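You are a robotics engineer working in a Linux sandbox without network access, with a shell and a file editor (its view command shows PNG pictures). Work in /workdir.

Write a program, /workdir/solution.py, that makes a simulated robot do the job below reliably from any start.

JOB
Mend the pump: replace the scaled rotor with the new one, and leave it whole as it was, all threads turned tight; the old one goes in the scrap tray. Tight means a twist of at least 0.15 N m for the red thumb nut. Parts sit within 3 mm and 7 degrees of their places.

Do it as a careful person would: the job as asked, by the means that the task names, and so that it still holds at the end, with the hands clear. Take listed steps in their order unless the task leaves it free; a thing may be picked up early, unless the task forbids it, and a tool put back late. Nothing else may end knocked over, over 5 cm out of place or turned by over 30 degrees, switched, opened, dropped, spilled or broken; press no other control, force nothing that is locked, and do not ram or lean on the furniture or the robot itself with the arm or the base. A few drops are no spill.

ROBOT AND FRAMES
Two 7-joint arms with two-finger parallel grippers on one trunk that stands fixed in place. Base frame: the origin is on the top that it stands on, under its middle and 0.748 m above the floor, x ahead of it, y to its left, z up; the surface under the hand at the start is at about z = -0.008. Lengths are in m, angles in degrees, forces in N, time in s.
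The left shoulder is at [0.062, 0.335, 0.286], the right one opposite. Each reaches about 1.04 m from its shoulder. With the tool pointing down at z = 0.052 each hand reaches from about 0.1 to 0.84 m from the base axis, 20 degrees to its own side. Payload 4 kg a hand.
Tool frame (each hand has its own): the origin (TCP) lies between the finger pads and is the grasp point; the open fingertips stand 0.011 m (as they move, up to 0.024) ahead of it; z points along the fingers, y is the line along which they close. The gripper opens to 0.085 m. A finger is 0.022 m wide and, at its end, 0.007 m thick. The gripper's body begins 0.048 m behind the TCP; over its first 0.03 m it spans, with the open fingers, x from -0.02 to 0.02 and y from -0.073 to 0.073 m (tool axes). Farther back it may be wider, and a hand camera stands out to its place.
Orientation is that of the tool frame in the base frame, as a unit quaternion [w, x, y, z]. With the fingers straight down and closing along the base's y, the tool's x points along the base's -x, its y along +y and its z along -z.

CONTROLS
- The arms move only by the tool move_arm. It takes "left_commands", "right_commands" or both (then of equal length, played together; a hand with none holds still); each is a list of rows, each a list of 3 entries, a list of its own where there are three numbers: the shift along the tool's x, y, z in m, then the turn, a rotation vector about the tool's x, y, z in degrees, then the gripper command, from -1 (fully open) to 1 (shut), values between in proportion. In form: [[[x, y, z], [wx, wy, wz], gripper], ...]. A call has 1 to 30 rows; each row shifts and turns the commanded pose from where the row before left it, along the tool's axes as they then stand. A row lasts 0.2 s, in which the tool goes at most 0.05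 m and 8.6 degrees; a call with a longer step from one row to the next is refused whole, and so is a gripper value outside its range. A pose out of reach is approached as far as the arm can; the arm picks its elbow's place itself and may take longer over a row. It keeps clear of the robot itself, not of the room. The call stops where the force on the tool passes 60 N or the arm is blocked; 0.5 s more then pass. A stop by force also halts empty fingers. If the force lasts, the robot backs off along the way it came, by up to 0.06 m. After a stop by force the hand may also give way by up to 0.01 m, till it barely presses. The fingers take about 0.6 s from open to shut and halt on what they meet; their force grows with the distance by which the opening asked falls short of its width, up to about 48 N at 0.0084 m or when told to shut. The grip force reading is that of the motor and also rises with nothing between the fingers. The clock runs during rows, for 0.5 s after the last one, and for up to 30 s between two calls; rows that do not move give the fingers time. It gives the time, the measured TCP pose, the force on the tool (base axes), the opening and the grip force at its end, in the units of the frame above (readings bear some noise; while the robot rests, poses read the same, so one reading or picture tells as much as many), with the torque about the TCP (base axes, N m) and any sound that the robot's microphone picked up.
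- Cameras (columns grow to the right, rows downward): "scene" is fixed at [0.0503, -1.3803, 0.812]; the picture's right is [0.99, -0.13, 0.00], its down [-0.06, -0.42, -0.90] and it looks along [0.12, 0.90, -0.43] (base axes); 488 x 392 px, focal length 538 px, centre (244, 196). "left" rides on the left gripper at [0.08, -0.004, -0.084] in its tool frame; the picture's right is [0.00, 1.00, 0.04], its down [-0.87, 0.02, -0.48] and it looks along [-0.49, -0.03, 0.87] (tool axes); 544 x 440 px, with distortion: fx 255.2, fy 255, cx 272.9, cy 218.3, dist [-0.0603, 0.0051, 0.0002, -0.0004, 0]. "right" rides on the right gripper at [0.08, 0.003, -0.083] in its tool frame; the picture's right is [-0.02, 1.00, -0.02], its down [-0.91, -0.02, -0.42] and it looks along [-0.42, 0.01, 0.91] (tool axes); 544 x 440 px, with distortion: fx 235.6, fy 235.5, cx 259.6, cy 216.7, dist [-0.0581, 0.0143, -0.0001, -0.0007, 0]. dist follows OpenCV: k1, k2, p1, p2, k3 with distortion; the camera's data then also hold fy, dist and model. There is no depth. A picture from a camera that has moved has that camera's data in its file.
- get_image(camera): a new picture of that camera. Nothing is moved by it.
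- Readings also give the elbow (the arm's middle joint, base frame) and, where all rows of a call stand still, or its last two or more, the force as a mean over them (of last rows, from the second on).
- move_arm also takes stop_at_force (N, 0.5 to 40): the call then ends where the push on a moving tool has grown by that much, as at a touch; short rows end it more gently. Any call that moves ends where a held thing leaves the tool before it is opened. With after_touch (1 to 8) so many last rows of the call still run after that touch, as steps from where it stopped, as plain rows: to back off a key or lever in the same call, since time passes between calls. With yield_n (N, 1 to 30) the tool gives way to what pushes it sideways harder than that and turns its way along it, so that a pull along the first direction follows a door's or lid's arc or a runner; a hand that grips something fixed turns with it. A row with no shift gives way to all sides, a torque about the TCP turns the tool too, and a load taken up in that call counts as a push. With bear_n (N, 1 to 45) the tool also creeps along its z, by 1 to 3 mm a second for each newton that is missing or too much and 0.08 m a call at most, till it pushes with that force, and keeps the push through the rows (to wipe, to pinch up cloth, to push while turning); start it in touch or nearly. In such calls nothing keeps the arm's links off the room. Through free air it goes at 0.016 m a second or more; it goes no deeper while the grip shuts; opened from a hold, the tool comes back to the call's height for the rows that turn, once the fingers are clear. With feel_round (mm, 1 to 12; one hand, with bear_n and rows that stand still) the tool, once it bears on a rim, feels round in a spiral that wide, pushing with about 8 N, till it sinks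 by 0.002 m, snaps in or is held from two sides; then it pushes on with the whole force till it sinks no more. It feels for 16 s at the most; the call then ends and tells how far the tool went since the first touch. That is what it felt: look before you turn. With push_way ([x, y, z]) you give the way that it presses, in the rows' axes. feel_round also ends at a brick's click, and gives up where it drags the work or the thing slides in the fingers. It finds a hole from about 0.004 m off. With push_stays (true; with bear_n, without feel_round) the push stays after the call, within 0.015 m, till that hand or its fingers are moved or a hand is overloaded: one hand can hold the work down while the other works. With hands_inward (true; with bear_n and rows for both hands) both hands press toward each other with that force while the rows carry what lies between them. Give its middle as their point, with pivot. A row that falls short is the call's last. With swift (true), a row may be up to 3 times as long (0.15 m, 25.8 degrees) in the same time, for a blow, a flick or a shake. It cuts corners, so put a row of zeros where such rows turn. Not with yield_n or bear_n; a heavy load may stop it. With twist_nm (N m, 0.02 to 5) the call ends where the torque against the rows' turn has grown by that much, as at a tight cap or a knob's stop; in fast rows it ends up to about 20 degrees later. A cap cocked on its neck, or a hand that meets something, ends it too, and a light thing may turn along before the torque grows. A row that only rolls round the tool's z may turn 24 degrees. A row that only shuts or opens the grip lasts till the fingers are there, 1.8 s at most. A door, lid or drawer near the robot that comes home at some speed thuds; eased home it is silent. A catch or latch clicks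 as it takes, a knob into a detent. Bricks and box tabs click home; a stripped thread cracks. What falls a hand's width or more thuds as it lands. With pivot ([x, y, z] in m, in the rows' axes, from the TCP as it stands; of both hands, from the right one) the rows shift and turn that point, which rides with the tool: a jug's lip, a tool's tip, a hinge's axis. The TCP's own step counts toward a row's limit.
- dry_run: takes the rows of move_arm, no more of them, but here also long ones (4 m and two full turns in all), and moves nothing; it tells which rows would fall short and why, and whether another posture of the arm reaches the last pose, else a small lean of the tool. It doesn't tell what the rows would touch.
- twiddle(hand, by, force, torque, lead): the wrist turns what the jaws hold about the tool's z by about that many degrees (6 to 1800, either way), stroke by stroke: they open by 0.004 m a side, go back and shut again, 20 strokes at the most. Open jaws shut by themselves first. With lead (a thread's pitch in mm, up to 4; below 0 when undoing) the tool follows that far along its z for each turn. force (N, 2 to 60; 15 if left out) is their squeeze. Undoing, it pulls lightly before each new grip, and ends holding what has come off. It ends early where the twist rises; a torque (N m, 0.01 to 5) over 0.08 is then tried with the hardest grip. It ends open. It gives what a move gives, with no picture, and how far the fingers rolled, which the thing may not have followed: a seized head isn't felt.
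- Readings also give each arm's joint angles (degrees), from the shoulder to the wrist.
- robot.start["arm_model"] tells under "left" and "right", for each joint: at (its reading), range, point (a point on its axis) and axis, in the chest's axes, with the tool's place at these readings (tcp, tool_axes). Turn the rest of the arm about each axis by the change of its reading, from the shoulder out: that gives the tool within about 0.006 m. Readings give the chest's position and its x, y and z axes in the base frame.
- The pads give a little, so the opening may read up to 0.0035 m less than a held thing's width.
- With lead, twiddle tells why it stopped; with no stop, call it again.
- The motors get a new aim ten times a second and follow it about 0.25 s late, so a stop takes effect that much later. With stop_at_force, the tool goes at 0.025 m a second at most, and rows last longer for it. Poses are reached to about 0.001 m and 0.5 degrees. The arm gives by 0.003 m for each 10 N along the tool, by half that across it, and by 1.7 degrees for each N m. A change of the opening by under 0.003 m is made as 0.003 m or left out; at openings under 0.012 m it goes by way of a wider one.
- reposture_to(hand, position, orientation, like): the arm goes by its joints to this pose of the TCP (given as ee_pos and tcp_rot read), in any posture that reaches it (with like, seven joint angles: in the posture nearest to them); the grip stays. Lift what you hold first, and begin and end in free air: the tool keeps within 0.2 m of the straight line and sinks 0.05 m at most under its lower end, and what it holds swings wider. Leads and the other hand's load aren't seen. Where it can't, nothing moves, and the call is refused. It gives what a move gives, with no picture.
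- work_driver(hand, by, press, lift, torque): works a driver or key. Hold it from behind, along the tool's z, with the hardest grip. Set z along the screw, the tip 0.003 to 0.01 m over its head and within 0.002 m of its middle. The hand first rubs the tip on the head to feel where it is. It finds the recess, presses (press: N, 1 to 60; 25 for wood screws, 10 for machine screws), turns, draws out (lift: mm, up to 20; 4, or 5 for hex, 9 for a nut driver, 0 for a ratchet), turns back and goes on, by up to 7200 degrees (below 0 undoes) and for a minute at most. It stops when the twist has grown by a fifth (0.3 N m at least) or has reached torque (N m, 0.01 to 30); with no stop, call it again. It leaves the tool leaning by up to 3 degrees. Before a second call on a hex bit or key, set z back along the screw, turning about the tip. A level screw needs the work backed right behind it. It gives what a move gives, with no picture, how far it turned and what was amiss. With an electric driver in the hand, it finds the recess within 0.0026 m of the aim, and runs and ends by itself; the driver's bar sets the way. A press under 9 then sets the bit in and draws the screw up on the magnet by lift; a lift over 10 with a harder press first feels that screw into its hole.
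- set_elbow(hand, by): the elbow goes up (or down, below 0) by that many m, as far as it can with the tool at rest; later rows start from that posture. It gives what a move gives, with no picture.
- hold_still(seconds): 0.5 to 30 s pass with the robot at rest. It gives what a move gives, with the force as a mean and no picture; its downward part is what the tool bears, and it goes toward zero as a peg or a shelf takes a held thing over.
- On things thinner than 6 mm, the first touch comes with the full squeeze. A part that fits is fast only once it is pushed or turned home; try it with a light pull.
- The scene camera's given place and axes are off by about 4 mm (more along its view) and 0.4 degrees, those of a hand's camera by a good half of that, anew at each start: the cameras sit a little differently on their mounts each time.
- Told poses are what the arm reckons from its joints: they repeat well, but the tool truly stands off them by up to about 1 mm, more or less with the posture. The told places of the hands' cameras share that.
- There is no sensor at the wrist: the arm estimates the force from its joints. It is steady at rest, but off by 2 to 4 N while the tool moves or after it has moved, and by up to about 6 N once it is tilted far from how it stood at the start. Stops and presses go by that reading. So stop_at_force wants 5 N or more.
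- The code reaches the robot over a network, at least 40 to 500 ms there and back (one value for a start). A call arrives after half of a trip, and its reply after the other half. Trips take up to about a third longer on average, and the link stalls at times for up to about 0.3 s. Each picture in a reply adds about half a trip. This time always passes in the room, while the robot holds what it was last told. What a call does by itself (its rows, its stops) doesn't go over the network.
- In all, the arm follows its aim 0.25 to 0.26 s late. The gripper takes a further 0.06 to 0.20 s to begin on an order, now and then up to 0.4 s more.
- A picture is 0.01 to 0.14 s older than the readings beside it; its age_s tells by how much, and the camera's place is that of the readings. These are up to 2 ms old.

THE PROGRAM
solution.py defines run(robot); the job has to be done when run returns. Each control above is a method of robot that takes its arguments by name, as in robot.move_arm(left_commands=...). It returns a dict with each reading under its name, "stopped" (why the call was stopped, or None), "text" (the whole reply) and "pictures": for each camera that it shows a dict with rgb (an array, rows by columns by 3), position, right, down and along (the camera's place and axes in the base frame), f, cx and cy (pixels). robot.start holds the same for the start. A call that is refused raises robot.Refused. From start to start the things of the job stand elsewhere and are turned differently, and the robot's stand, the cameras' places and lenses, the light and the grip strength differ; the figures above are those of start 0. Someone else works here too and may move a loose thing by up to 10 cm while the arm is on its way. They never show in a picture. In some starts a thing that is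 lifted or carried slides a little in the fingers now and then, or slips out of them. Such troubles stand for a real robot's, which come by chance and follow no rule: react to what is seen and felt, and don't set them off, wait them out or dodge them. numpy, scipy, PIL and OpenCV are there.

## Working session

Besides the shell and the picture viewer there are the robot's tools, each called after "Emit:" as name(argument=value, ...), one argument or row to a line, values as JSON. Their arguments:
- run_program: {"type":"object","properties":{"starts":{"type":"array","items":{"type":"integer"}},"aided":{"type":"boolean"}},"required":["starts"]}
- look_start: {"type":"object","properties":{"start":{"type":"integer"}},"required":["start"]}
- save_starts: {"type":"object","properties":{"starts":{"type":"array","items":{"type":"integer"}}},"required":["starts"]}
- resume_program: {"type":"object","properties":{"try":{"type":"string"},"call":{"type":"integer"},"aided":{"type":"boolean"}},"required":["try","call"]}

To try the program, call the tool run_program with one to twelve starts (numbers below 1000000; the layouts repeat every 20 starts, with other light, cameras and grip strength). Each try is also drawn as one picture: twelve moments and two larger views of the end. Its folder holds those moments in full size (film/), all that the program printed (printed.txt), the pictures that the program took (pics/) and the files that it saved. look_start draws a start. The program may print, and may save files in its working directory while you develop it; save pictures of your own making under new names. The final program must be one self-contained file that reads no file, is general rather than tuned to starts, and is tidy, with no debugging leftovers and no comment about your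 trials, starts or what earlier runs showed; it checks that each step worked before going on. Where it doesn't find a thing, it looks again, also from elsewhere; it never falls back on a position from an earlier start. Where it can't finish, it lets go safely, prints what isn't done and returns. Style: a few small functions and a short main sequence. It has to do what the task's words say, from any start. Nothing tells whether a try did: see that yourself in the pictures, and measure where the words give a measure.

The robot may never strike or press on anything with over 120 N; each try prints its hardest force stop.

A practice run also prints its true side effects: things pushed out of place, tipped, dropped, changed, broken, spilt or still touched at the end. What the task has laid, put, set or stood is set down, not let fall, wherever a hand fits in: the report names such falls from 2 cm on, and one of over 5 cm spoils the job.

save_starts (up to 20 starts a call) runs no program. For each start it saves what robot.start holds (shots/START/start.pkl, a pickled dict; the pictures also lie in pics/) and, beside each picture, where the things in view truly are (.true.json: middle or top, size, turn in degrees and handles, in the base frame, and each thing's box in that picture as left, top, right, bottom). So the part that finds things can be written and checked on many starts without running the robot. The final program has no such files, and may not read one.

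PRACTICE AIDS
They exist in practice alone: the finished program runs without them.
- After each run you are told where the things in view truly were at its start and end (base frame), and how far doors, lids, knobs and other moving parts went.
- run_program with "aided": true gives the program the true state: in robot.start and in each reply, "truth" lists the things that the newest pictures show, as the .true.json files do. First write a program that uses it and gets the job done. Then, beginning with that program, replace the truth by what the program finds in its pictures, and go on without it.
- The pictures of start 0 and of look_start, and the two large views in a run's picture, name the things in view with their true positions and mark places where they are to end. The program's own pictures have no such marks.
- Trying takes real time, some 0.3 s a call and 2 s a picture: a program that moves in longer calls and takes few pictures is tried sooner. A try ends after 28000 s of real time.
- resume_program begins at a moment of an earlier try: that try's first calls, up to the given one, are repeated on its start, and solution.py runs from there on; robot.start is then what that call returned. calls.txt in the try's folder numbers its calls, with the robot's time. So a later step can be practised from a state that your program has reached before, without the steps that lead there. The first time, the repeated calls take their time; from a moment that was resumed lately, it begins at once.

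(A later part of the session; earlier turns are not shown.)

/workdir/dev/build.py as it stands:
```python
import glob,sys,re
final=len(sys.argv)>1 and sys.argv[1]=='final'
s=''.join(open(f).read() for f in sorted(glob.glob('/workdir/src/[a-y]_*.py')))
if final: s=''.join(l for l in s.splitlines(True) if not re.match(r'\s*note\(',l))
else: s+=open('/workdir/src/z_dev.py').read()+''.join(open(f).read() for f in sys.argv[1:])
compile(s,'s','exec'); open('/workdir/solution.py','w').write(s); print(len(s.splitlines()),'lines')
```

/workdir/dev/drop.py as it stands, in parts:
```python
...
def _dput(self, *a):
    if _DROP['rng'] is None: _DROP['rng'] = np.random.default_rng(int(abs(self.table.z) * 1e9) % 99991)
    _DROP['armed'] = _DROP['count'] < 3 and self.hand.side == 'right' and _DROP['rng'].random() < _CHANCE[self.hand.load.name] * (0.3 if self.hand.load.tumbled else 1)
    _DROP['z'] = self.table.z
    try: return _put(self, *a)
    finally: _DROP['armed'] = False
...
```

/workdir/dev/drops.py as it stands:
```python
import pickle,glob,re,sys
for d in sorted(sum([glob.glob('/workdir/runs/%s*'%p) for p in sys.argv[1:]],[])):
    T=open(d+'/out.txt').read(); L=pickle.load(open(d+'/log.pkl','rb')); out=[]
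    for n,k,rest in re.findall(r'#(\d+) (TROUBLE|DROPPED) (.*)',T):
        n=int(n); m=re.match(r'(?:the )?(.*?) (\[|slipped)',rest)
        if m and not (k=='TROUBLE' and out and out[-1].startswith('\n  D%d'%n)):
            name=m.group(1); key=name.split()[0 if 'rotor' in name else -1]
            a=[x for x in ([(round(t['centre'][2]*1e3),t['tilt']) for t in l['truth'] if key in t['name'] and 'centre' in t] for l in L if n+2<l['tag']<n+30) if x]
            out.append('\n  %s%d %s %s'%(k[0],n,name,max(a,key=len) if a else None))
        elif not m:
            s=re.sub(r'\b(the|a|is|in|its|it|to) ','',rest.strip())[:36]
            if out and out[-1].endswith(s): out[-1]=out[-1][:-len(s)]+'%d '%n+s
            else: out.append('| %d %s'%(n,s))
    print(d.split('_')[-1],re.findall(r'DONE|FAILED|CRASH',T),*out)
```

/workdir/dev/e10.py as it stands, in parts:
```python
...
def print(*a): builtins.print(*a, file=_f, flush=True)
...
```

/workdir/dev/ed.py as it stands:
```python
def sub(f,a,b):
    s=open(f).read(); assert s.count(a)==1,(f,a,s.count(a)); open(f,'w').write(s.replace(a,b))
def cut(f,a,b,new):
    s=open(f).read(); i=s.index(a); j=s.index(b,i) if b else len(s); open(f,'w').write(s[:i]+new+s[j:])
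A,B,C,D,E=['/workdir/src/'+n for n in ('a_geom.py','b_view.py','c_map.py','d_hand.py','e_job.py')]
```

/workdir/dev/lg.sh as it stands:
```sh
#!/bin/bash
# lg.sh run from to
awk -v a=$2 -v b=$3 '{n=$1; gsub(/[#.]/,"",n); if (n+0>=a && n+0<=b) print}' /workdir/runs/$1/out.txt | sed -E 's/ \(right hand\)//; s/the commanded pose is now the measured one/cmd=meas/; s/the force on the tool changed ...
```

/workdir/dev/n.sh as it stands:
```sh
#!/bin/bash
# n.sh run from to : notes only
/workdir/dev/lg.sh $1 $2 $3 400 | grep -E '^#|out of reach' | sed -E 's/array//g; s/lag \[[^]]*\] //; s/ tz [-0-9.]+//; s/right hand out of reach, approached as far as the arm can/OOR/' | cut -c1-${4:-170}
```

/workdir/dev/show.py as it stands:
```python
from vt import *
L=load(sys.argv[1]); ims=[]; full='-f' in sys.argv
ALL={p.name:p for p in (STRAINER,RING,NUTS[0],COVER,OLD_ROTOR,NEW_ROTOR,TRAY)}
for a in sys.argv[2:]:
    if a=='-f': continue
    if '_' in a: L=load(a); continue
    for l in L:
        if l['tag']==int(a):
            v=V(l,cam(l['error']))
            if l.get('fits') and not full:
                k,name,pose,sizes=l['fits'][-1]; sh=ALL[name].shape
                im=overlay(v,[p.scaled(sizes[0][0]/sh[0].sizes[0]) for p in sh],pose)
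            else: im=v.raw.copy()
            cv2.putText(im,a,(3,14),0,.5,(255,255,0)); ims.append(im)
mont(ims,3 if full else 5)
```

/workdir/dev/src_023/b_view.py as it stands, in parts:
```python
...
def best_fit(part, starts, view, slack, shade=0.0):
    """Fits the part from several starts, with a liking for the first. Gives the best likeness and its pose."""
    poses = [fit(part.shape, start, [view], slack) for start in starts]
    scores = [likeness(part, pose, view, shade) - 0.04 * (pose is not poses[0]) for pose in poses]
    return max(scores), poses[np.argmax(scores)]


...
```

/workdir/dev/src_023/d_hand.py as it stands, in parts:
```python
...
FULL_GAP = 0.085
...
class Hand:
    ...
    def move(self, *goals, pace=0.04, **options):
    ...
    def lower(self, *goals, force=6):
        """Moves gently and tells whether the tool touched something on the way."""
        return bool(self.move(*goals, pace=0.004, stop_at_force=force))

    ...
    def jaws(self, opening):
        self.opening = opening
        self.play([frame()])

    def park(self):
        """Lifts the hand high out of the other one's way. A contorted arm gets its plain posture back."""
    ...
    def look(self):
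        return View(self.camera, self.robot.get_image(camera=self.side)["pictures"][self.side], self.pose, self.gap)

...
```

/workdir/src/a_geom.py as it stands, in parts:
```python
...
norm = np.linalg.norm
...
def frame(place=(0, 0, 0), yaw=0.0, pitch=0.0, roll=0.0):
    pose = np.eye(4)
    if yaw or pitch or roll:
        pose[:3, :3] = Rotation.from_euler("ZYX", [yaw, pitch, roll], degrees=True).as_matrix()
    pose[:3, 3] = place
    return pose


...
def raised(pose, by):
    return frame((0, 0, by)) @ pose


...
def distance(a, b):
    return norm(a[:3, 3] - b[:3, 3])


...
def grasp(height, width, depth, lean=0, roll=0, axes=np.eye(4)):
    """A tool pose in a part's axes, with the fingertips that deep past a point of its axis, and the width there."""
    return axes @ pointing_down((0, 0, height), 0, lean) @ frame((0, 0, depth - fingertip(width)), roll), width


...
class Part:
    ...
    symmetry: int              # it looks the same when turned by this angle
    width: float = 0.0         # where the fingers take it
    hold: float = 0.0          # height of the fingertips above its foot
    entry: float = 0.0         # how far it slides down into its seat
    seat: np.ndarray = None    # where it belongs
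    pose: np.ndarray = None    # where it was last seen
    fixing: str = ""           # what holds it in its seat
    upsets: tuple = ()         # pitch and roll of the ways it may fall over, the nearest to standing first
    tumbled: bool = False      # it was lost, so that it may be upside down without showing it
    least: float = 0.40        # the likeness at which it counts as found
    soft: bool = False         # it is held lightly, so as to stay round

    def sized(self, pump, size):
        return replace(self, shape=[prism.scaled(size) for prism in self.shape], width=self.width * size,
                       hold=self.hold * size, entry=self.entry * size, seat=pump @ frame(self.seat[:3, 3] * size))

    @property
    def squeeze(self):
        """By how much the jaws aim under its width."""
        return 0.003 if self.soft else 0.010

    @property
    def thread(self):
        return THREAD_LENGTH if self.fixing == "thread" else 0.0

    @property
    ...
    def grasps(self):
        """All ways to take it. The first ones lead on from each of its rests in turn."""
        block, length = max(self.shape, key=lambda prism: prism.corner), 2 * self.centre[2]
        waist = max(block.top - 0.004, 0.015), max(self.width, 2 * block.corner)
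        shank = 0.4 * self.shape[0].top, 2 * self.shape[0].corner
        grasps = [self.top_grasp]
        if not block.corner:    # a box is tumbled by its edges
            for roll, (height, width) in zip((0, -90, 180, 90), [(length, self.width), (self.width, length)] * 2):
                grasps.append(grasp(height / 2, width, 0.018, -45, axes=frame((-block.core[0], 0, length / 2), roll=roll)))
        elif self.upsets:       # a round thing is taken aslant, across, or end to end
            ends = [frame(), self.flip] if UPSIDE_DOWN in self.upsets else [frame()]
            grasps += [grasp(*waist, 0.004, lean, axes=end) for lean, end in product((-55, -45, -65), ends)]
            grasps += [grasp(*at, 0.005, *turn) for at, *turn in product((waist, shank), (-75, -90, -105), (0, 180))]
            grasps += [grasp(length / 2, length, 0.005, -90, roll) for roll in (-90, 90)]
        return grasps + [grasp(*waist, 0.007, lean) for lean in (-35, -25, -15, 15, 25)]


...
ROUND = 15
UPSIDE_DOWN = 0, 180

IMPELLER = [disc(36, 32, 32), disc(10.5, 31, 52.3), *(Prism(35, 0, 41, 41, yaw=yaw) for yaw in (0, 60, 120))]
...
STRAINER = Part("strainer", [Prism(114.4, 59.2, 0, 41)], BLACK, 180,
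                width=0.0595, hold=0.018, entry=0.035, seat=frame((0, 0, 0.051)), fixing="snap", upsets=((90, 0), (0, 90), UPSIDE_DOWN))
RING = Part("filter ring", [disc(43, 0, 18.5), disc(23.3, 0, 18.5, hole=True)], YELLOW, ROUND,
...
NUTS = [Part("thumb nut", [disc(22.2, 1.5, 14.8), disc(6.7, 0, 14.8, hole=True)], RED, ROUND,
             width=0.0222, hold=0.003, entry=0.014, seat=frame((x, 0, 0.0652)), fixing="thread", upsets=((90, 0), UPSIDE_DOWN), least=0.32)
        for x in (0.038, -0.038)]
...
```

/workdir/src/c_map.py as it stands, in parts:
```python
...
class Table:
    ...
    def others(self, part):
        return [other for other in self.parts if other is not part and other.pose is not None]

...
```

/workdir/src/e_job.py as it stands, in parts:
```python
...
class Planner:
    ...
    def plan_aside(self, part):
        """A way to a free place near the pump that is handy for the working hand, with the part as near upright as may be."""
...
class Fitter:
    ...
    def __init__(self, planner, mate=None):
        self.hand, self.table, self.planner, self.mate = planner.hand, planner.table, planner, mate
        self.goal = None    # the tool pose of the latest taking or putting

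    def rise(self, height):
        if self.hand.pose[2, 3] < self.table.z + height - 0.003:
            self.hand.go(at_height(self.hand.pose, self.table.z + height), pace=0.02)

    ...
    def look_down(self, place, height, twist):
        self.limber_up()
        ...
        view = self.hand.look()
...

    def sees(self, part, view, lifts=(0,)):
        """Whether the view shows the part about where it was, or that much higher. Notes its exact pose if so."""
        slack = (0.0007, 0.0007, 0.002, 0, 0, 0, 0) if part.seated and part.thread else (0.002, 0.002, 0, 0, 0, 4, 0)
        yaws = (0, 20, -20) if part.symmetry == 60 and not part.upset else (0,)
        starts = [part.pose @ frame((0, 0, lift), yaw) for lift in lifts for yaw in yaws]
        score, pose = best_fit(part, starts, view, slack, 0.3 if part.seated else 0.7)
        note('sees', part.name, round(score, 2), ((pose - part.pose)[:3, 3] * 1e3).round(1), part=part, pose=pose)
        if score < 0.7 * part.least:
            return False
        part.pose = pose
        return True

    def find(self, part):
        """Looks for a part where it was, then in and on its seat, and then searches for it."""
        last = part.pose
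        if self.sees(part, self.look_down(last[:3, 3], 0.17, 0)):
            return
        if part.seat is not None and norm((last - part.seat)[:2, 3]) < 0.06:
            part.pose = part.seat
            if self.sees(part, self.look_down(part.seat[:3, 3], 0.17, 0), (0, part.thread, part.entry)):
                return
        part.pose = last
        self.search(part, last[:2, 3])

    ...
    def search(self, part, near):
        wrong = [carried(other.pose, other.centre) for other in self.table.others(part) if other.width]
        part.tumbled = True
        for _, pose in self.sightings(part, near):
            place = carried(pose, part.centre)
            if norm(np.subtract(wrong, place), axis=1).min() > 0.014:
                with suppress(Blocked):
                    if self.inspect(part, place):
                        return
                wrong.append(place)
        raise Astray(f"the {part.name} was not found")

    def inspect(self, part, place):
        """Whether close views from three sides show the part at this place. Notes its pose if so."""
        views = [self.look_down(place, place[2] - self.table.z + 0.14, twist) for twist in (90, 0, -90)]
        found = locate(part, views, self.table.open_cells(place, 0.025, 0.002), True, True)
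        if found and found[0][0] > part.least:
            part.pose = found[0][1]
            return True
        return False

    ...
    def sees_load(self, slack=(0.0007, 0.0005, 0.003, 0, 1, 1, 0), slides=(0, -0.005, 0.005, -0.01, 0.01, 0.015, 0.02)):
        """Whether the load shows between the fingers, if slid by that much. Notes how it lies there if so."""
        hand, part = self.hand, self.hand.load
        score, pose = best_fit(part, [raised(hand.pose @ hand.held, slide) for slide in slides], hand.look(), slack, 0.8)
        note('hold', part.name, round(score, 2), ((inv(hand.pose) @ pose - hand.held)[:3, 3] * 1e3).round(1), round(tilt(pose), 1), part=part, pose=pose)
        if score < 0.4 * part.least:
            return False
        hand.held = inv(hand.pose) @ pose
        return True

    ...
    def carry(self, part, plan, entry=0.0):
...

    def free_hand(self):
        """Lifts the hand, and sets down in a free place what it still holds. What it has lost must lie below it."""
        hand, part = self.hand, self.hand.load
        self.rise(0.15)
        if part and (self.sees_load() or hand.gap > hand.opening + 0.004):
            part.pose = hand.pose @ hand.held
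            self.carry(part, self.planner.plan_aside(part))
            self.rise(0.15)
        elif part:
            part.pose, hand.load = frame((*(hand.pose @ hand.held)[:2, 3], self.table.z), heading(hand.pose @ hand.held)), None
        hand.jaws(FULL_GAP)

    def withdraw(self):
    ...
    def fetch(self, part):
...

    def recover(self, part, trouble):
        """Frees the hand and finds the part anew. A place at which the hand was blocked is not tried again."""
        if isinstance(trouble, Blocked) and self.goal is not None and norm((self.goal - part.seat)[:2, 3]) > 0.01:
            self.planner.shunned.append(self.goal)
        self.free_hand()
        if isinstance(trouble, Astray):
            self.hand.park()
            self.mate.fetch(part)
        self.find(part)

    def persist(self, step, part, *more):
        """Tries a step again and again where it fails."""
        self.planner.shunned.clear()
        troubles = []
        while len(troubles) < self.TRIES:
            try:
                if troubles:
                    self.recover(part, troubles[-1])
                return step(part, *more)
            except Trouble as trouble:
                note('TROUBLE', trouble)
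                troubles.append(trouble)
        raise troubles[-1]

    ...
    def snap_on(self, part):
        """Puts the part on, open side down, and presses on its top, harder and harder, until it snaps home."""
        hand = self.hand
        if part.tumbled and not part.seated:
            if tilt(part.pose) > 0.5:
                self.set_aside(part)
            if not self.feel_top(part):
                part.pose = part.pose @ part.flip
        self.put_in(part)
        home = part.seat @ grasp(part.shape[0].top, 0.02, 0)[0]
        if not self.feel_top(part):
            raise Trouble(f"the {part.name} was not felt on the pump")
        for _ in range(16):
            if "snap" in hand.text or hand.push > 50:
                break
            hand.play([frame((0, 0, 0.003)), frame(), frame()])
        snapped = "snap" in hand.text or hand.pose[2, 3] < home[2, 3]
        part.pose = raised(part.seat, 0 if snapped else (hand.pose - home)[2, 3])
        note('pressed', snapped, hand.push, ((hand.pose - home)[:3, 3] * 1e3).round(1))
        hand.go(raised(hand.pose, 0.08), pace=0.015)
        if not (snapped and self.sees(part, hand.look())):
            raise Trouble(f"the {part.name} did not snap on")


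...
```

View /workdir/pics/a.png

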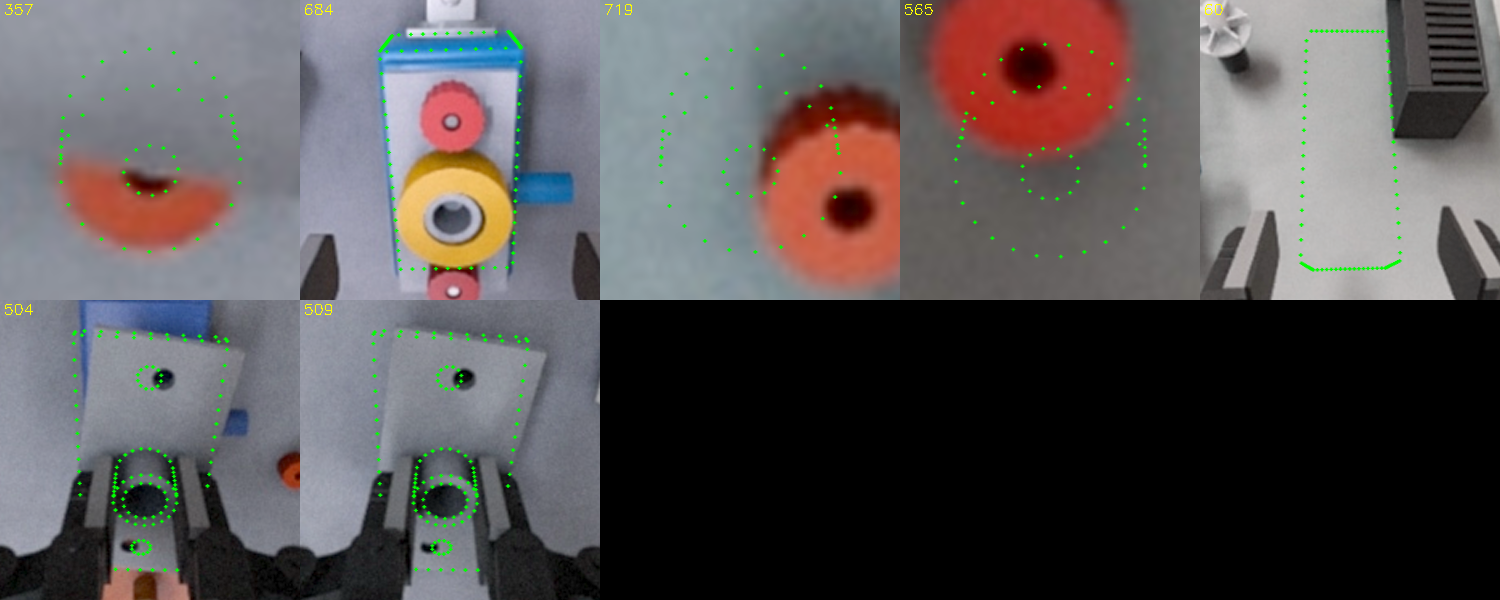

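```bash
cd /workdir; dev/lg.sh 024_start37 204 212 150 | cut -c1-150; echo; dev/n.sh 024_start30 326 345 130; echo;  dev/n.sh 024_start37 722 740 130; echo; dev/n.sh 024_start20 415 460 150; echo; dev/n.sh 024_start39 498 520 130
```

```text
#204 locate thumb nut [(0.43, array([ 0.627, -0.003, 0.01 ]), 90), (0.43, array([ 0.627, -0.003, 0.01 ]), 90)] 
#204 plan thumb nut [(10.2, 55, 21, 0), (10.9, 65, 21, 0), (13.8, 25, 21, 0)] 
 .205 428.5 12 [ 0.6238 -0.0301 0.1296] lag [-0.6 -1.2 -1.1] f [ 1.5 0.4 -0.8] tz 0.17 gap 0.0387 q [ 13 47 0 81 -46 50 -80]
 .206 430.2 4 [ 0.6238 -0.0294 0.101 ] lag [-0.7 -1.1 -1.3] f [ 1.6 1.7 -1.5] tz 0.12 gap 0.0387 q [ 12 49 -1 82 -47 47 -77]
#207 sees thumb nut 0.68 [-0.4 -2. 0. ] ERR [ 0.8 -0.1 0.6] yaw 0 tilt 90
 .208 432.9 5 [ 0.6231 -0.0315 0.0538] lag [-1.1 -1.3 -1.5] f [ 1.7 1.2 -1.3] tz 0.17 gap 0.0387 q [ 11 54 -3 83 -50 42 -72]
#209 sees thumb nut 0.67 [-0.2 -0.7 0. ] ERR [ 0.6 -0.8 0.6] yaw -0 tilt 90
 .210 436.5 9 stop_at_force=8 [ 0.6243 -0.0317 0.0312] lag [ 0.1 -0.8 3.6] f [1.1 0.5 5.6] tz 0.09 gap 0.0387 q [ 11 56 -3 83 -50 40 -70]
 .211 438.0 1 [ 0.6248 -0.0324 0.0311] lag [ 0.6 -1.5 3.5] f [0.8 0.7 4.1] tz 0.07 gap 0.0109 q [ 11 56 -3 83 -50 40 -70]
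 .212 440.1 1 [ 0.6247 -0.0322 0.0307] lag [ 0.5 -1.3 3.1] f [ 2.2 1.1 -0.9] tz 0.2 gap 0.0387 q [ 11 56 -3 83 -50 40 -71]
#212 TROUBLE the fingers missed the thumb nut 

#327 sees thumb nut 0.44 [0.5 0.2 0. ] ERR [-0.1 -0.7 -0.1] yaw 6 tilt 0
#330 hold thumb nut 0.06 [ 0.1 0.2 -0. ] 0.0 ERR [-0.1 -0.5 -1.1] yaw 5 tilt 0
#335 hold thumb nut 0.36 [ 0. 0.1 -0.1] 0.3 ERR [ 0. -0.5 -0.2] yaw -5 tilt 0
#336 put thumb nut True [ 0.3 0.5 13.1] 
#337 FELT thumb nut True [ 0.7 0.9 12.8] 
#337 TROUBLE the thumb nut did not come to rest in its place 
#339 hold thumb nut 0.35 [ 0. -0. -1.] 0.2 ERR [-0.1 -0.4 -0.9] yaw -6 tilt 0
#339 plan thumb nut [(0.5, 0, 19, 0)] 
#342 hold thumb nut 0.26 [ 0. 0. -1.7] 0.0 ERR [-0.1 -1.2 -1. ] yaw -7 tilt 0
#344 put thumb nut True [ 0.3 -0.1 0.2] 

#724 hold thumb nut 0.4 [-0.2 -0.1 -0. ] 0.0 ERR [1.2 1.1 0.4] yaw -7 tilt 180
#728 hold thumb nut 0.37 [-0. 0.4 0. ] 0.3 ERR [0.6 0.7 0.6] yaw -7 tilt 180
#730 put thumb nut True [ 0.7 -0.2 5.2] 
#732 FELT thumb nut False [ 0.5 0.7 -1.8] 
#732 TROUBLE the thumb nut did not come to rest in its place 
#734 hold thumb nut 0.34 [-0.2 0.1 -0.2] 0.5 ERR [1.4 0.6 0.3] yaw 3 tilt 180
#734 plan thumb nut [(0.3, 1, 21, 0)] 
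#737 hold thumb nut 0.37 [-0.1 -0.2 0.2] 0.2 ERR [ 1.1 0.5 -0.2] yaw 3 tilt 180
#739 put thumb nut True [ 0.1 0.1 -0.5] 

#416 locate scaled rotor [(0.37, ([0.351, 0.245, 0.002]), 75), (0.37, ([0.351, 0.245, 0.002]), 75)] 
#418 sees scrap tray 0.49 [-0.3 -0. 0. ] ERR [-2.3 2. 1. ] yaw 0 tilt 0
#418 plan scaled rotor [(0.5, 75, 36, 75), (1.2, 75, 36, 75), (3.2, 90, 36, 75)] 
#421 sees scaled rotor 0.19 [-0.4 0.4 0. ] ERR [ 0.6 -1. 0.9] yaw 24 tilt 75
#423 sees scaled rotor 0.33 [-0.4 -0.2 0. ] ERR [ 0.5 -0.8 0.9] yaw 25 tilt 75
#424 TROUBLE the fingers met something beside the scaled rotor 
#428 sees scaled rotor 0.41 [-0.9 1.2 0. ] ERR [-0.8 -0.1 0.9] yaw 24 tilt 75
#430 sees scrap tray 0.49 [ 0.2 -0.2 0. ] ERR [-2.1 1.8 1. ] yaw 0 tilt 0
#430 plan scaled rotor [(1.2, 75, 36, 75), (3.2, 90, 36, 75), (3.7, 90, 36, 75)] 
#433 sees scaled rotor 0.41 [ 1.9 -1.8 0. ] ERR [ 1.5 -1.4 0.9] yaw 25 tilt 75
#435 sees scaled rotor 0.43 [0.3 0.4 0. ] ERR [ 1.7 -1.1 0.9] yaw 25 tilt 75
#436 TROUBLE the fingers met something beside the scaled rotor 
#440 sees scaled rotor 0.24 [-0.5 0.5 0. ] 
#442 sees scrap tray 0.48 [-0. 0. 0.] 
#442 plan scaled rotor [(3.2, 90, 36, 75), (3.7, 90, 36, 75), (5.3, 90, 52, 75)] 
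#445 sees scaled rotor 0.34 [-0.3 -0.1 0. ] 
#447 sees scaled rotor 0.18 [-0. 0.1 0. ] 
#450 hold scaled rotor 0.27 [ 1.3 -0.5 -0.4] 75.0 
#455 hold scaled rotor 0.28 [-0.1 0. -0.3] 75.3 
#457 put scaled rotor True [ 0.2 -0.6 -0.5] 
#460 sees scaled rotor 0.08 [ 0.3 1. -0. ] 
#460 TROUBLE the scaled rotor did not stay in its place 

#499 hold cover 0.52 [0.4 0.1 0. ] 0.0 ERR [ 0.3 -0.4 -0.4] yaw -0 tilt 0
#504 hold cover 0.15 [ 0.1 0.2 -1.7] 0.4 ERR [-0.4 0.1 0.6] yaw 8 tilt 0
#504 TROUBLE the cover is not in the fingers as it was 
#506 hold cover 0.13 [ 0.1 0. -1.1] 0.3 ERR [ 0. 0.2 -0.6] yaw 8 tilt 0
#506 plan cover [(0.5, 0, 20, 0)] 
#509 hold cover 0.15 [ 0.1 0.4 -1.2] 0.1 ERR [0.1 0.2 0.1] yaw 8 tilt 0
#509 TROUBLE the cover is not in the fingers as it was 
#511 hold cover 0.14 [-0.1 0.1 -1. ] 0.3 ERR [ 0.3 -0.6 -0.2] yaw 8 tilt 0
#511 plan cover [(0.5, 0, 20, 0)] 
#513 hold cover 0.17 [-0.2 0.2 -1.1] 0.3 ERR [-0.3 -0.3 -0.3] yaw 7 tilt 1
#515 put cover True [0.1 0.1 0. ] 
#518 sees cover 0.67 [-0.3 0.3 0. ] ERR [-0.1 -0. -0.4] yaw 1 tilt 0
```

```bash
cd /workdir; for s in 22 36 37 38 39; do echo "== $s"; awk '/plan thumb nut \[\([0-9.]+, (45|55|65), /{p=16; print substr($0,1,50)} p>0{ if ($0 ~ /stop_at_force|hold|put|TROUBLE/) print; p--}' runs/024_start$s/out.txt | sed -E 's/ +/ /g; s/tz .*gap/gap/; s/ q \[.*\]//; s/ !!.*/ STOP/' | cut -c1-120; done; dev/lg.sh 024_start20 424 424 200;  dev/lg.sh 024_start20 436 436 200; dev/lg.sh 024_start20 448 449 200; cd dev; python show.py 024_start37 207 209 024_start39 209 024_start20 423 435 447 450 455 460
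```

```text
== 22
== 36
== 37
#204 plan thumb nut [(10.2, 55, 21, 0), (10.9, 65,
 .210 436.5 9 stop_at_force=8 [ 0.6243 -0.0317 0.0312] lag [ 0.1 -0.8 3.6] f [1.1 0.5 5.6] gap 0.0387
#212 TROUBLE the fingers missed the thumb nut 
#246 plan thumb nut [(10.0, 55, 21, 0), (10.6, 65,
 .253 534.7 9 stop_at_force=8 [ 0.4991 -0.1488 0.0279] lag [-0.6 -0.6 0.9] f [ 1.6 -0.8 1.1] gap 0.0387
#255 hold thumb nut -0.0 [-0. 0.1 0. ] 90.0 
#260 hold thumb nut 0.33 [-1. 0. 1.] 0.4 ERR [0.1 1.7 1.2] yaw -7 tilt 179
 .261 551.5 5 stop_at_force=6 [ 0.5878 -0.1835 0.0331] lag [-0.2 -0.7 -0.4] f [ 2.1 2.2 -0.3] gap 0.0195
#409 plan thumb nut [(10.9, 65, 21, 0), (12.2, 55,
 .415 863.5 11 stop_at_force=8 [ 0.4547 -0.1667 0.0273] lag [-4.3 -0.2 -0.4] f [ 1.8 2.1 -1.7] gap 0.0387
#417 hold thumb nut 0.2 [-0.2 -0.1 0.1] 90.0 
#422 hold thumb nut 0.37 [ 0.1 -0.1 0.1] 0.2 
 .423 879.5 5 stop_at_force=6 [ 0.4555 -0.1847 0.0293] lag [-4.1 -0.3 0.2] f [ 2.6 3.4 -0.9] gap 0.0195
 .424 881.5 7 stop_at_force=6 [ 0.4556 -0.1844 0.0222] lag [0. 0. 0.] f [ 2.1 3.7 -0.1] gap 0.0195 STOP
== 38
#399 plan thumb nut [(11.9, 65, 23, 0), (15.8, 90,
 .405 643.6 10 stop_at_force=8 [0.4566 0.1384 0.0254] lag [-0.7 0.3 2.1] f [1.2 0.3 9. ] gap 0.0409
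#407 hold thumb nut 0.17 [-0.3 -0.2 0.2] 90.0 ERR [-0.3 0.8 0.7] yaw 0 tilt 90
#412 hold thumb nut 0.39 [-0. -0.1 0.1] 0.5 ERR [-0.4 -0.1 -0.1] yaw -7 tilt 0
 .413 657.0 5 stop_at_force=6 [ 0.5112 -0.1783 0.0252] lag [ 0.3 -0.3 -0.6] f [3.1 0.8 2.1] gap 0.0223
 .414 658.5 6 stop_at_force=6 [ 0.5109 -0.1778 0.0185] lag [0. 0. 0.] f [3.7 0.5 1.3] gap 0.0223 STOP
== 39
#204 plan thumb nut [(11.5, 55, 21, 0), (12.4, 65,
 .210 352.0 11 stop_at_force=8 [ 0.344 -0.0351 0.0244] lag [ 2. -0.3 2.5] f [ 1.8 -1.1 9. ] gap 0.0396
#212 TROUBLE the fingers missed the thumb nut 
#247 plan thumb nut [(10.5, 55, 21, 0), (11.2, 65,
 .254 437.1 10 stop_at_force=8 [ 0.3724 -0.0386 0.0215] lag [-0.7 0.1 -0.8] f [ 0.1 0.5 -0.2] gap 0.0391
#256 hold thumb nut 0.2 [-0.4 -0.3 0.3] 90.0 ERR [-0.6 -0.5 0.4] yaw -0 tilt 90
#261 hold thumb nut 0.42 [-0.6 0.4 0.7] 0.1 ERR [ 0.1 -0.1 -1.3] yaw -7 tilt 0
 .262 451.8 5 stop_at_force=6 [ 0.394 -0.0112 0.0293] lag [-0.4 -0. -0.3] f [0.6 0.5 1.9] gap 0.0199
 .424 685.1 10 stop_at_force=8 [0.3728 0.2315 0.0473] lag [0. 0. 0.] f [-0.1 0.4 1.8] tz 0.15 gap 0.054 q [58 60 -6 58 6 63 85] !! stopped in row 5: FORCE; the commanded pose now lies on the row's lin
#424 TROUBLE the fingers met something beside the scaled rotor 
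 .436 706.5 11 stop_at_force=8 [0.3748 0.2324 0.047 ] lag [0. 0. 0.] f [ 0.5 -0.1 1.3] tz 0.05 gap 0.054 q [ 73 62 30 58 -29 67 -76] !! stopped in row 7: FORCE; the commanded pose now lies on the row'
#436 TROUBLE the fingers met something beside the scaled rotor 
 .448 728.7 10 stop_at_force=8 [0.3691 0.2341 0.0264] lag [-0.3 -0.4 -0. ] f [0.1 0.8 0.9] tz -0.04 gap 0.054 q [68 64 -1 55 17 66 72]
 .449 729.9 1 [0.3691 0.234 0.0263] lag [-0.3 -0.5 -0.1] f [0.1 0.8 1.2] tz -0.04 gap 0.0356 q [68 64 -1 55 17 66 72]
```

View /workdir/pics/a.png

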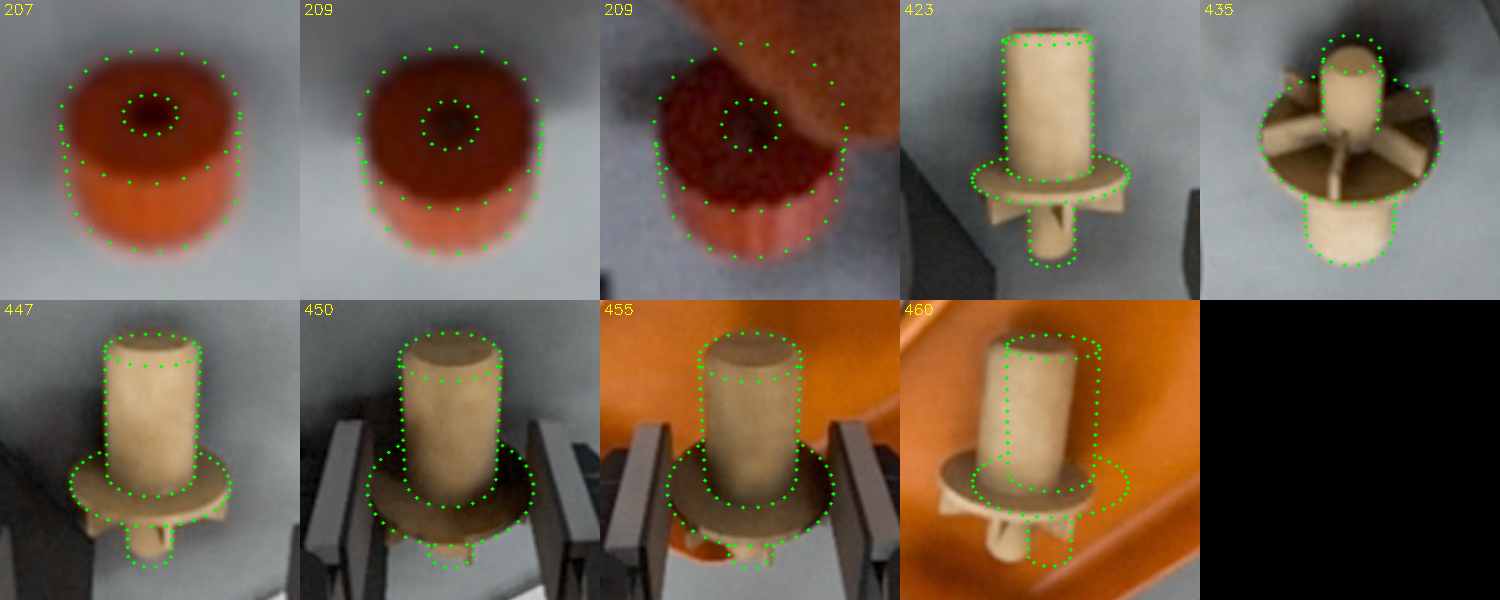

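```bash
cd /workdir; dev/n.sh 024_start30 305 327 150 | grep -v locate; dev/lg.sh 024_start30 336 337 140 | grep -v '^#'; cd dev; python show.py 024_start30 335 339 024_start37 209 -f
```

```text
#305 DROPPED thumb nut [0.3036 0.0199 0.1218] 
#305 TROUBLE the thumb nut slipped out of the fingers 
#307 hold thumb nut 0.06 [-0.2 0.1 -8.5] 1.3 ERR [ -7.9 -7.6 131.6] yaw 4 tilt 0
#310 sees thumb nut -0.2 [-1.1 -1.3 0. ] ERR [-9. -9.1 0.2] yaw 4 tilt 0
#322 plan thumb nut [(0.7, 0, 20, 0), (3.6, 15, 20, 0), (3.7, 15, 20, 0)] 
#325 sees thumb nut 0.6 [-0.2 -0.3 0. ] ERR [-0.6 -0.9 -0.1] yaw 6 tilt 0
#327 sees thumb nut 0.44 [0.5 0.2 0. ] ERR [-0.1 -0.7 -0.1] yaw 6 tilt 0
 .336 535.7 6 stop_at_force=6 [ 0.3893 -0.0579 0.0395] lag [0. 0. 0.] f [ 1.1 -0.6 1.1] tz 0.0 gap 0.0193 q [ 22 42 -25 109 29 36 72] !! sto
 .337 537.3 10 stop_at_force=10 [ 0.3897 -0.0575 0.0392] lag [0. 0. 0.] f [-0.1 -1.7 2.1] tz -0.02 gap 0.0193 q [ 22 42 -25 109 29 36 72] !!
```

View /workdir/pics/a.png

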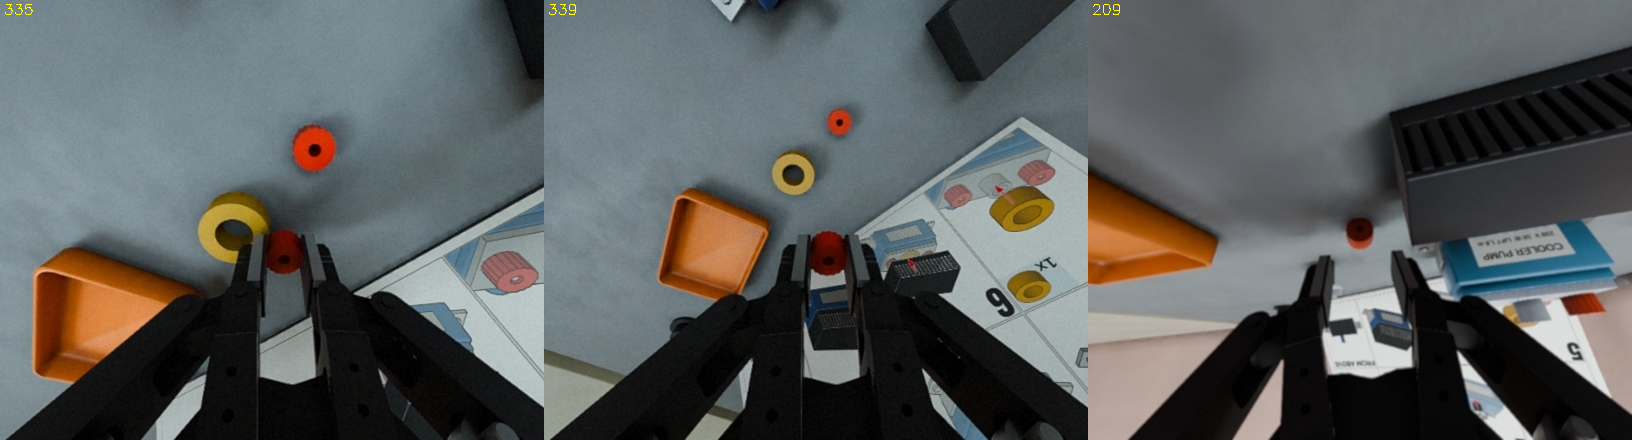

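```bash
cd /workdir && PYTHONPATH=dev python - <<'E'
from ed import *
sub(A,'''    tumbled: bool = False      # it was lost, so that it may be upside down without showing it
''','''    strayed: bool = False      # it has fallen or been moved, and may lie any way up
''')
sub(A,'upsets=((90, 0), UPSIDE_DOWN), least','upsets=((90, 0),), least')
sub(A,'(0, 90), UPSIDE_DOWN))','(0, 90), (0, 180)))')
sub(A,'UPSIDE_DOWN = 0, 180\n','')
sub(A,'''            ends = [frame(), self.flip] if UPSIDE_DOWN in self.upsets else [frame()]
            grasps += [grasp(*waist, 0.004, lean, axes=end) for lean, end in product((-55, -45, -65), ends)]
''','''            grasps += [grasp(*waist, 0.004, lean) for lean in (-55, -45, -65)]
''')
cut(A,'''    @property
    def flip(self):''','''    @property
    def grasps''','')
sub(D,'''        return bool(self.move(*goals, pace=0.004, stop_at_force=force))''','''        return bool(self.move(*goals, pace=0.004, stop_at_force=force)) or (self.pose - goals[-1])[2, 3] > 0.003''')
sub(E,'''        part.tumbled = True
''','''        part.strayed = True
''')
sub(E,'if part.tumbled and','if part.strayed and')
sub(E,'part.pose @ part.flip','part.pose @ frame(2 * part.centre, roll=180)')
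sub(E,'''        if self.sees(part, self.look_down(last[:3, 3], 0.17, 0)):
            return
''','''        if not part.fallen and self.sees(part, self.look_down(last[:3, 3], 0.17, 0)):
            return
''')
sub(A,'''    strayed: bool''','''    fallen: bool = False       # it has left the fingers and was not seen since
    strayed: bool''')
sub(A,'it has fallen or been moved, and may lie any way up','it had to be searched for, and may be upside down')
sub(E,'''        part.pose = pose
        return True
''','''        part.pose, part.fallen = pose, False
        return True
''')
sub(E,'''            part.pose = found[0][1]
''','''            part.pose, part.fallen = found[0][1], False
''')
cut(E,'''    def free_hand(self):''','''        hand.jaws(FULL_GAP)''','''    def free_hand(self):
        """Lifts the hand, and sets down in a free place what it still holds."""
        hand, part = self.hand, self.hand.load
        self.rise(0.15)
        if part:
            part.fallen = not (self.sees_load() or hand.gap > hand.opening + 0.004)
            part.pose = hand.pose @ hand.held
            if not part.fallen:
                self.carry(part, self.planner.plan_aside(part))
            hand.load = None
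            self.rise(0.15)
''')
sub(C,'other.pose is not None]','other.pose is not None and not other.fallen]')
cut(E,'''    def recover(self, part, trouble):''','''    def persist''','''    def recover(self, part, trouble):
        """Frees the hand and finds the part anew. Away from the seat, a hand pose that did not work is not tried again."""
        failed, before = self.goal, part.pose
        self.free_hand()
        if isinstance(trouble, Astray):
            self.hand.park()
            self.mate.fetch(part)
        self.find(part)
        if failed is not None and norm((failed - part.seat)[:2, 3]) > 0.01:
            if isinstance(trouble, Blocked) or distance(before, part.pose) < 0.005:
                self.planner.shunned.append(failed)

''')
sub(E,'''        score, pose = best_fit(part, [raised(hand.pose @ hand.held, slide) for slide in slides], hand.look(), slack, 0.8)
''','''        starts = [raised(hand.pose @ hand.held, slide) for slide in slides]
        if part.symmetry == 180:
            starts += [starts[0] @ frame(yaw=yaw) for yaw in (4, -4, 8, -8)]
        score, pose = best_fit(part, starts, hand.look(), slack, 0.8)
''')
E
sed -i 's/load.tumbled/load.strayed/' dev/drop.py
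grep -h '^#[0-9]* hold' runs/02[234]_*/out.txt | python -c "
import sys,re,numpy as np,collections
D=collections.defaultdict(list)
for l in sys.stdin:
    m=re.match(r'#\d+ hold (.*?) (-?[\d.]+) \[(.*?)\] ([\d.]+)( ERR \[(.*?)\] yaw (\S+) tilt (\d+))?',l)
    d=np.array(m[3].split(),float); D[m[1]].append(float(m[2]))
    if float(m[2])>.12 and (abs(d).max()>2.5 or (m[8] and 2<int(m[8])<40)): print(l.strip()[:110])
for k,v in D.items(): print(k,np.percentile(v,[5,15,25,50]).round(2))
"
```

```text
#670 hold filter ring 0.55 [-0.4 -0.5 -4.6] 0.8 ERR [-0.3 -0.1 -0. ] yaw 1 tilt 0
#732 hold filter ring 0.37 [ 0.1 -0.   0.4] 0.5 ERR [-1.1 -0.8 -0.1] yaw 6 tilt 10
#736 hold filter ring 0.64 [-0.1  0.  -3.3] 0.2 ERR [ 0.9 -0.2  0.5] yaw -2 tilt 0
#201 hold thumb nut 0.34 [ 0.2 -0.   3.4] 0.2 ERR [ 0.  -0.9 -0.8] yaw -7 tilt 0
#187 hold thumb nut 0.35 [0.3 0.  2.7] 0.3 ERR [-0.4 -0.5 -0.8] yaw -7 tilt 1
#355 hold scaled rotor 0.29 [-0.   0.  -2.8] 0.1 ERR [-0.1  0.1  3.3] yaw -0 tilt 0
#374 hold scaled rotor 0.33 [-0.1  0.3 -0.8] 0.1 ERR [-0.1 -1.3 -0.4] yaw 0 tilt 3
#766 hold filter ring 0.7 [ 0.   0.1 -5.7] 0.8 ERR [-2.   0.  -1.9] yaw -2 tilt 0
#696 hold strainer 0.74 [ 0.  -0.   2.7] 0.2 ERR [-0.   0.5 -0.1] yaw -0 tilt 0
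#37 hold strainer 0.62 [ 0.2  0.1 11.6] 0.1 ERR [0.1 0.5 0.5] yaw 0 tilt 0
#761 hold strainer 0.71 [-0.2  0.   5.1] 0.1 ERR [-0.2  0.7 -0.1] yaw 0 tilt 0
#468 hold thumb nut 0.37 [-0.2 -0.2 -2.8] 0.4 ERR [-0.6  0.8 -0.7] yaw 7 tilt 0
#709 hold filter ring 0.56 [-0.4 -0.  -5.7] 0.1 ERR [0.4 0.4 0.3] yaw -5 tilt 0
#763 hold filter ring 0.65 [-0.2  0.3 -7.5] 0.3 ERR [-0.9  0.2  0. ] yaw 4 tilt 0
#778 hold strainer 0.75 [0.3 0.2 3.5] 0.2 ERR [-0.4 -0.   0.4] yaw -0 tilt 0
#330 hold thumb nut 0.3 [0.3 0.  3.2] 0.1 ERR [-1.8 -0.6 -1.5] yaw -7 tilt 0
#387 hold scaled rotor 0.19 [-0.1  0.7 -0.3] 0.2 ERR [-0.8 -0.4 -0.7] yaw 2 tilt 4
#673 hold filter ring 0.63 [ 0.   0.1 -6. ] 0.2 ERR [0.5 0.5 0.6] yaw -4 tilt 0
#499 hold cover 0.53 [-0.1  0.5  0.2] 17.1 ERR [-0.1 -1.7  0.2] yaw -0 tilt 18
#637 hold filter ring 0.61 [ 0.1  0.2 -3.8] 0.5 ERR [-0.1 -0.3  0.1] yaw -2 tilt 0
#166 hold filter ring 0.5 [-0.3 -0.3 -4. ] 0.2
#37 hold strainer 0.59 [0.2 0.  4.7] 0.2 ERR [ 0.5 -0.3  0.2] yaw -0 tilt 0
#916 hold filter ring 0.62 [-0.3 -0.2 -3.1] 0.4 ERR [1.1 0.2 0.9] yaw -2 tilt 0
#241 hold thumb nut 0.19 [ 0.1  1.6 -4.9] 89.6 ERR [ 0.8 -0.5  4.9] yaw -1 tilt 90
#450 hold new rotor 0.18 [-0.   0.1 -0.4] 1.1 ERR [ 0.5 -0.3 -0.1] yaw -16 tilt 3
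#844 hold filter ring 0.54 [-0.1 -0.1 -6.1] 0.3 ERR [-0.2 -0.2  0.1] yaw -7 tilt 0
strainer [0.25 0.56 0.63 0.68]
filter ring [0.3  0.42 0.53 0.62]
thumb nut [0.01 0.27 0.3  0.35]
cover [0.14 0.39 0.45 0.5 ]
scaled rotor [-0.01  0.01  0.04  0.24]
new rotor [0.01 0.14 0.18 0.24]
```

```bash
cd /workdir && PYTHONPATH=dev python - <<'E'
from ed import *
cut(E,'''    def recover(self, part, trouble):''','''    def persist''','''    def recover(self, part, trouble):
        """Frees the hand and finds the part anew. Away from the seat, a hand pose that did not work is not tried again."""
        failed, before = [self.goal] if norm((self.goal - part.seat)[:2, 3]) > 0.01 else [], part.pose
        if isinstance(trouble, Blocked):
            self.planner.shunned += failed
        self.free_hand()
        if isinstance(trouble, Astray):
            self.hand.park()
            self.mate.fetch(part)
        self.find(part)
        if distance(before, part.pose) < 0.005:
            self.planner.shunned += failed

''')
sub(E,'self.goal = None ','self.goal = frame() ')
E
sed -i "s/^_CHANCE.*/_CHANCE = {'strainer': .4, 'filter ring': .4, 'thumb nut': .15, 'cover': .3, 'scaled rotor': .4, 'new rotor': .4}/; s/\['count'\] < 3/['count'] < 4/" dev/drop.py; python dev/build.py dev/drop.py
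```

```text
1326 lines
```

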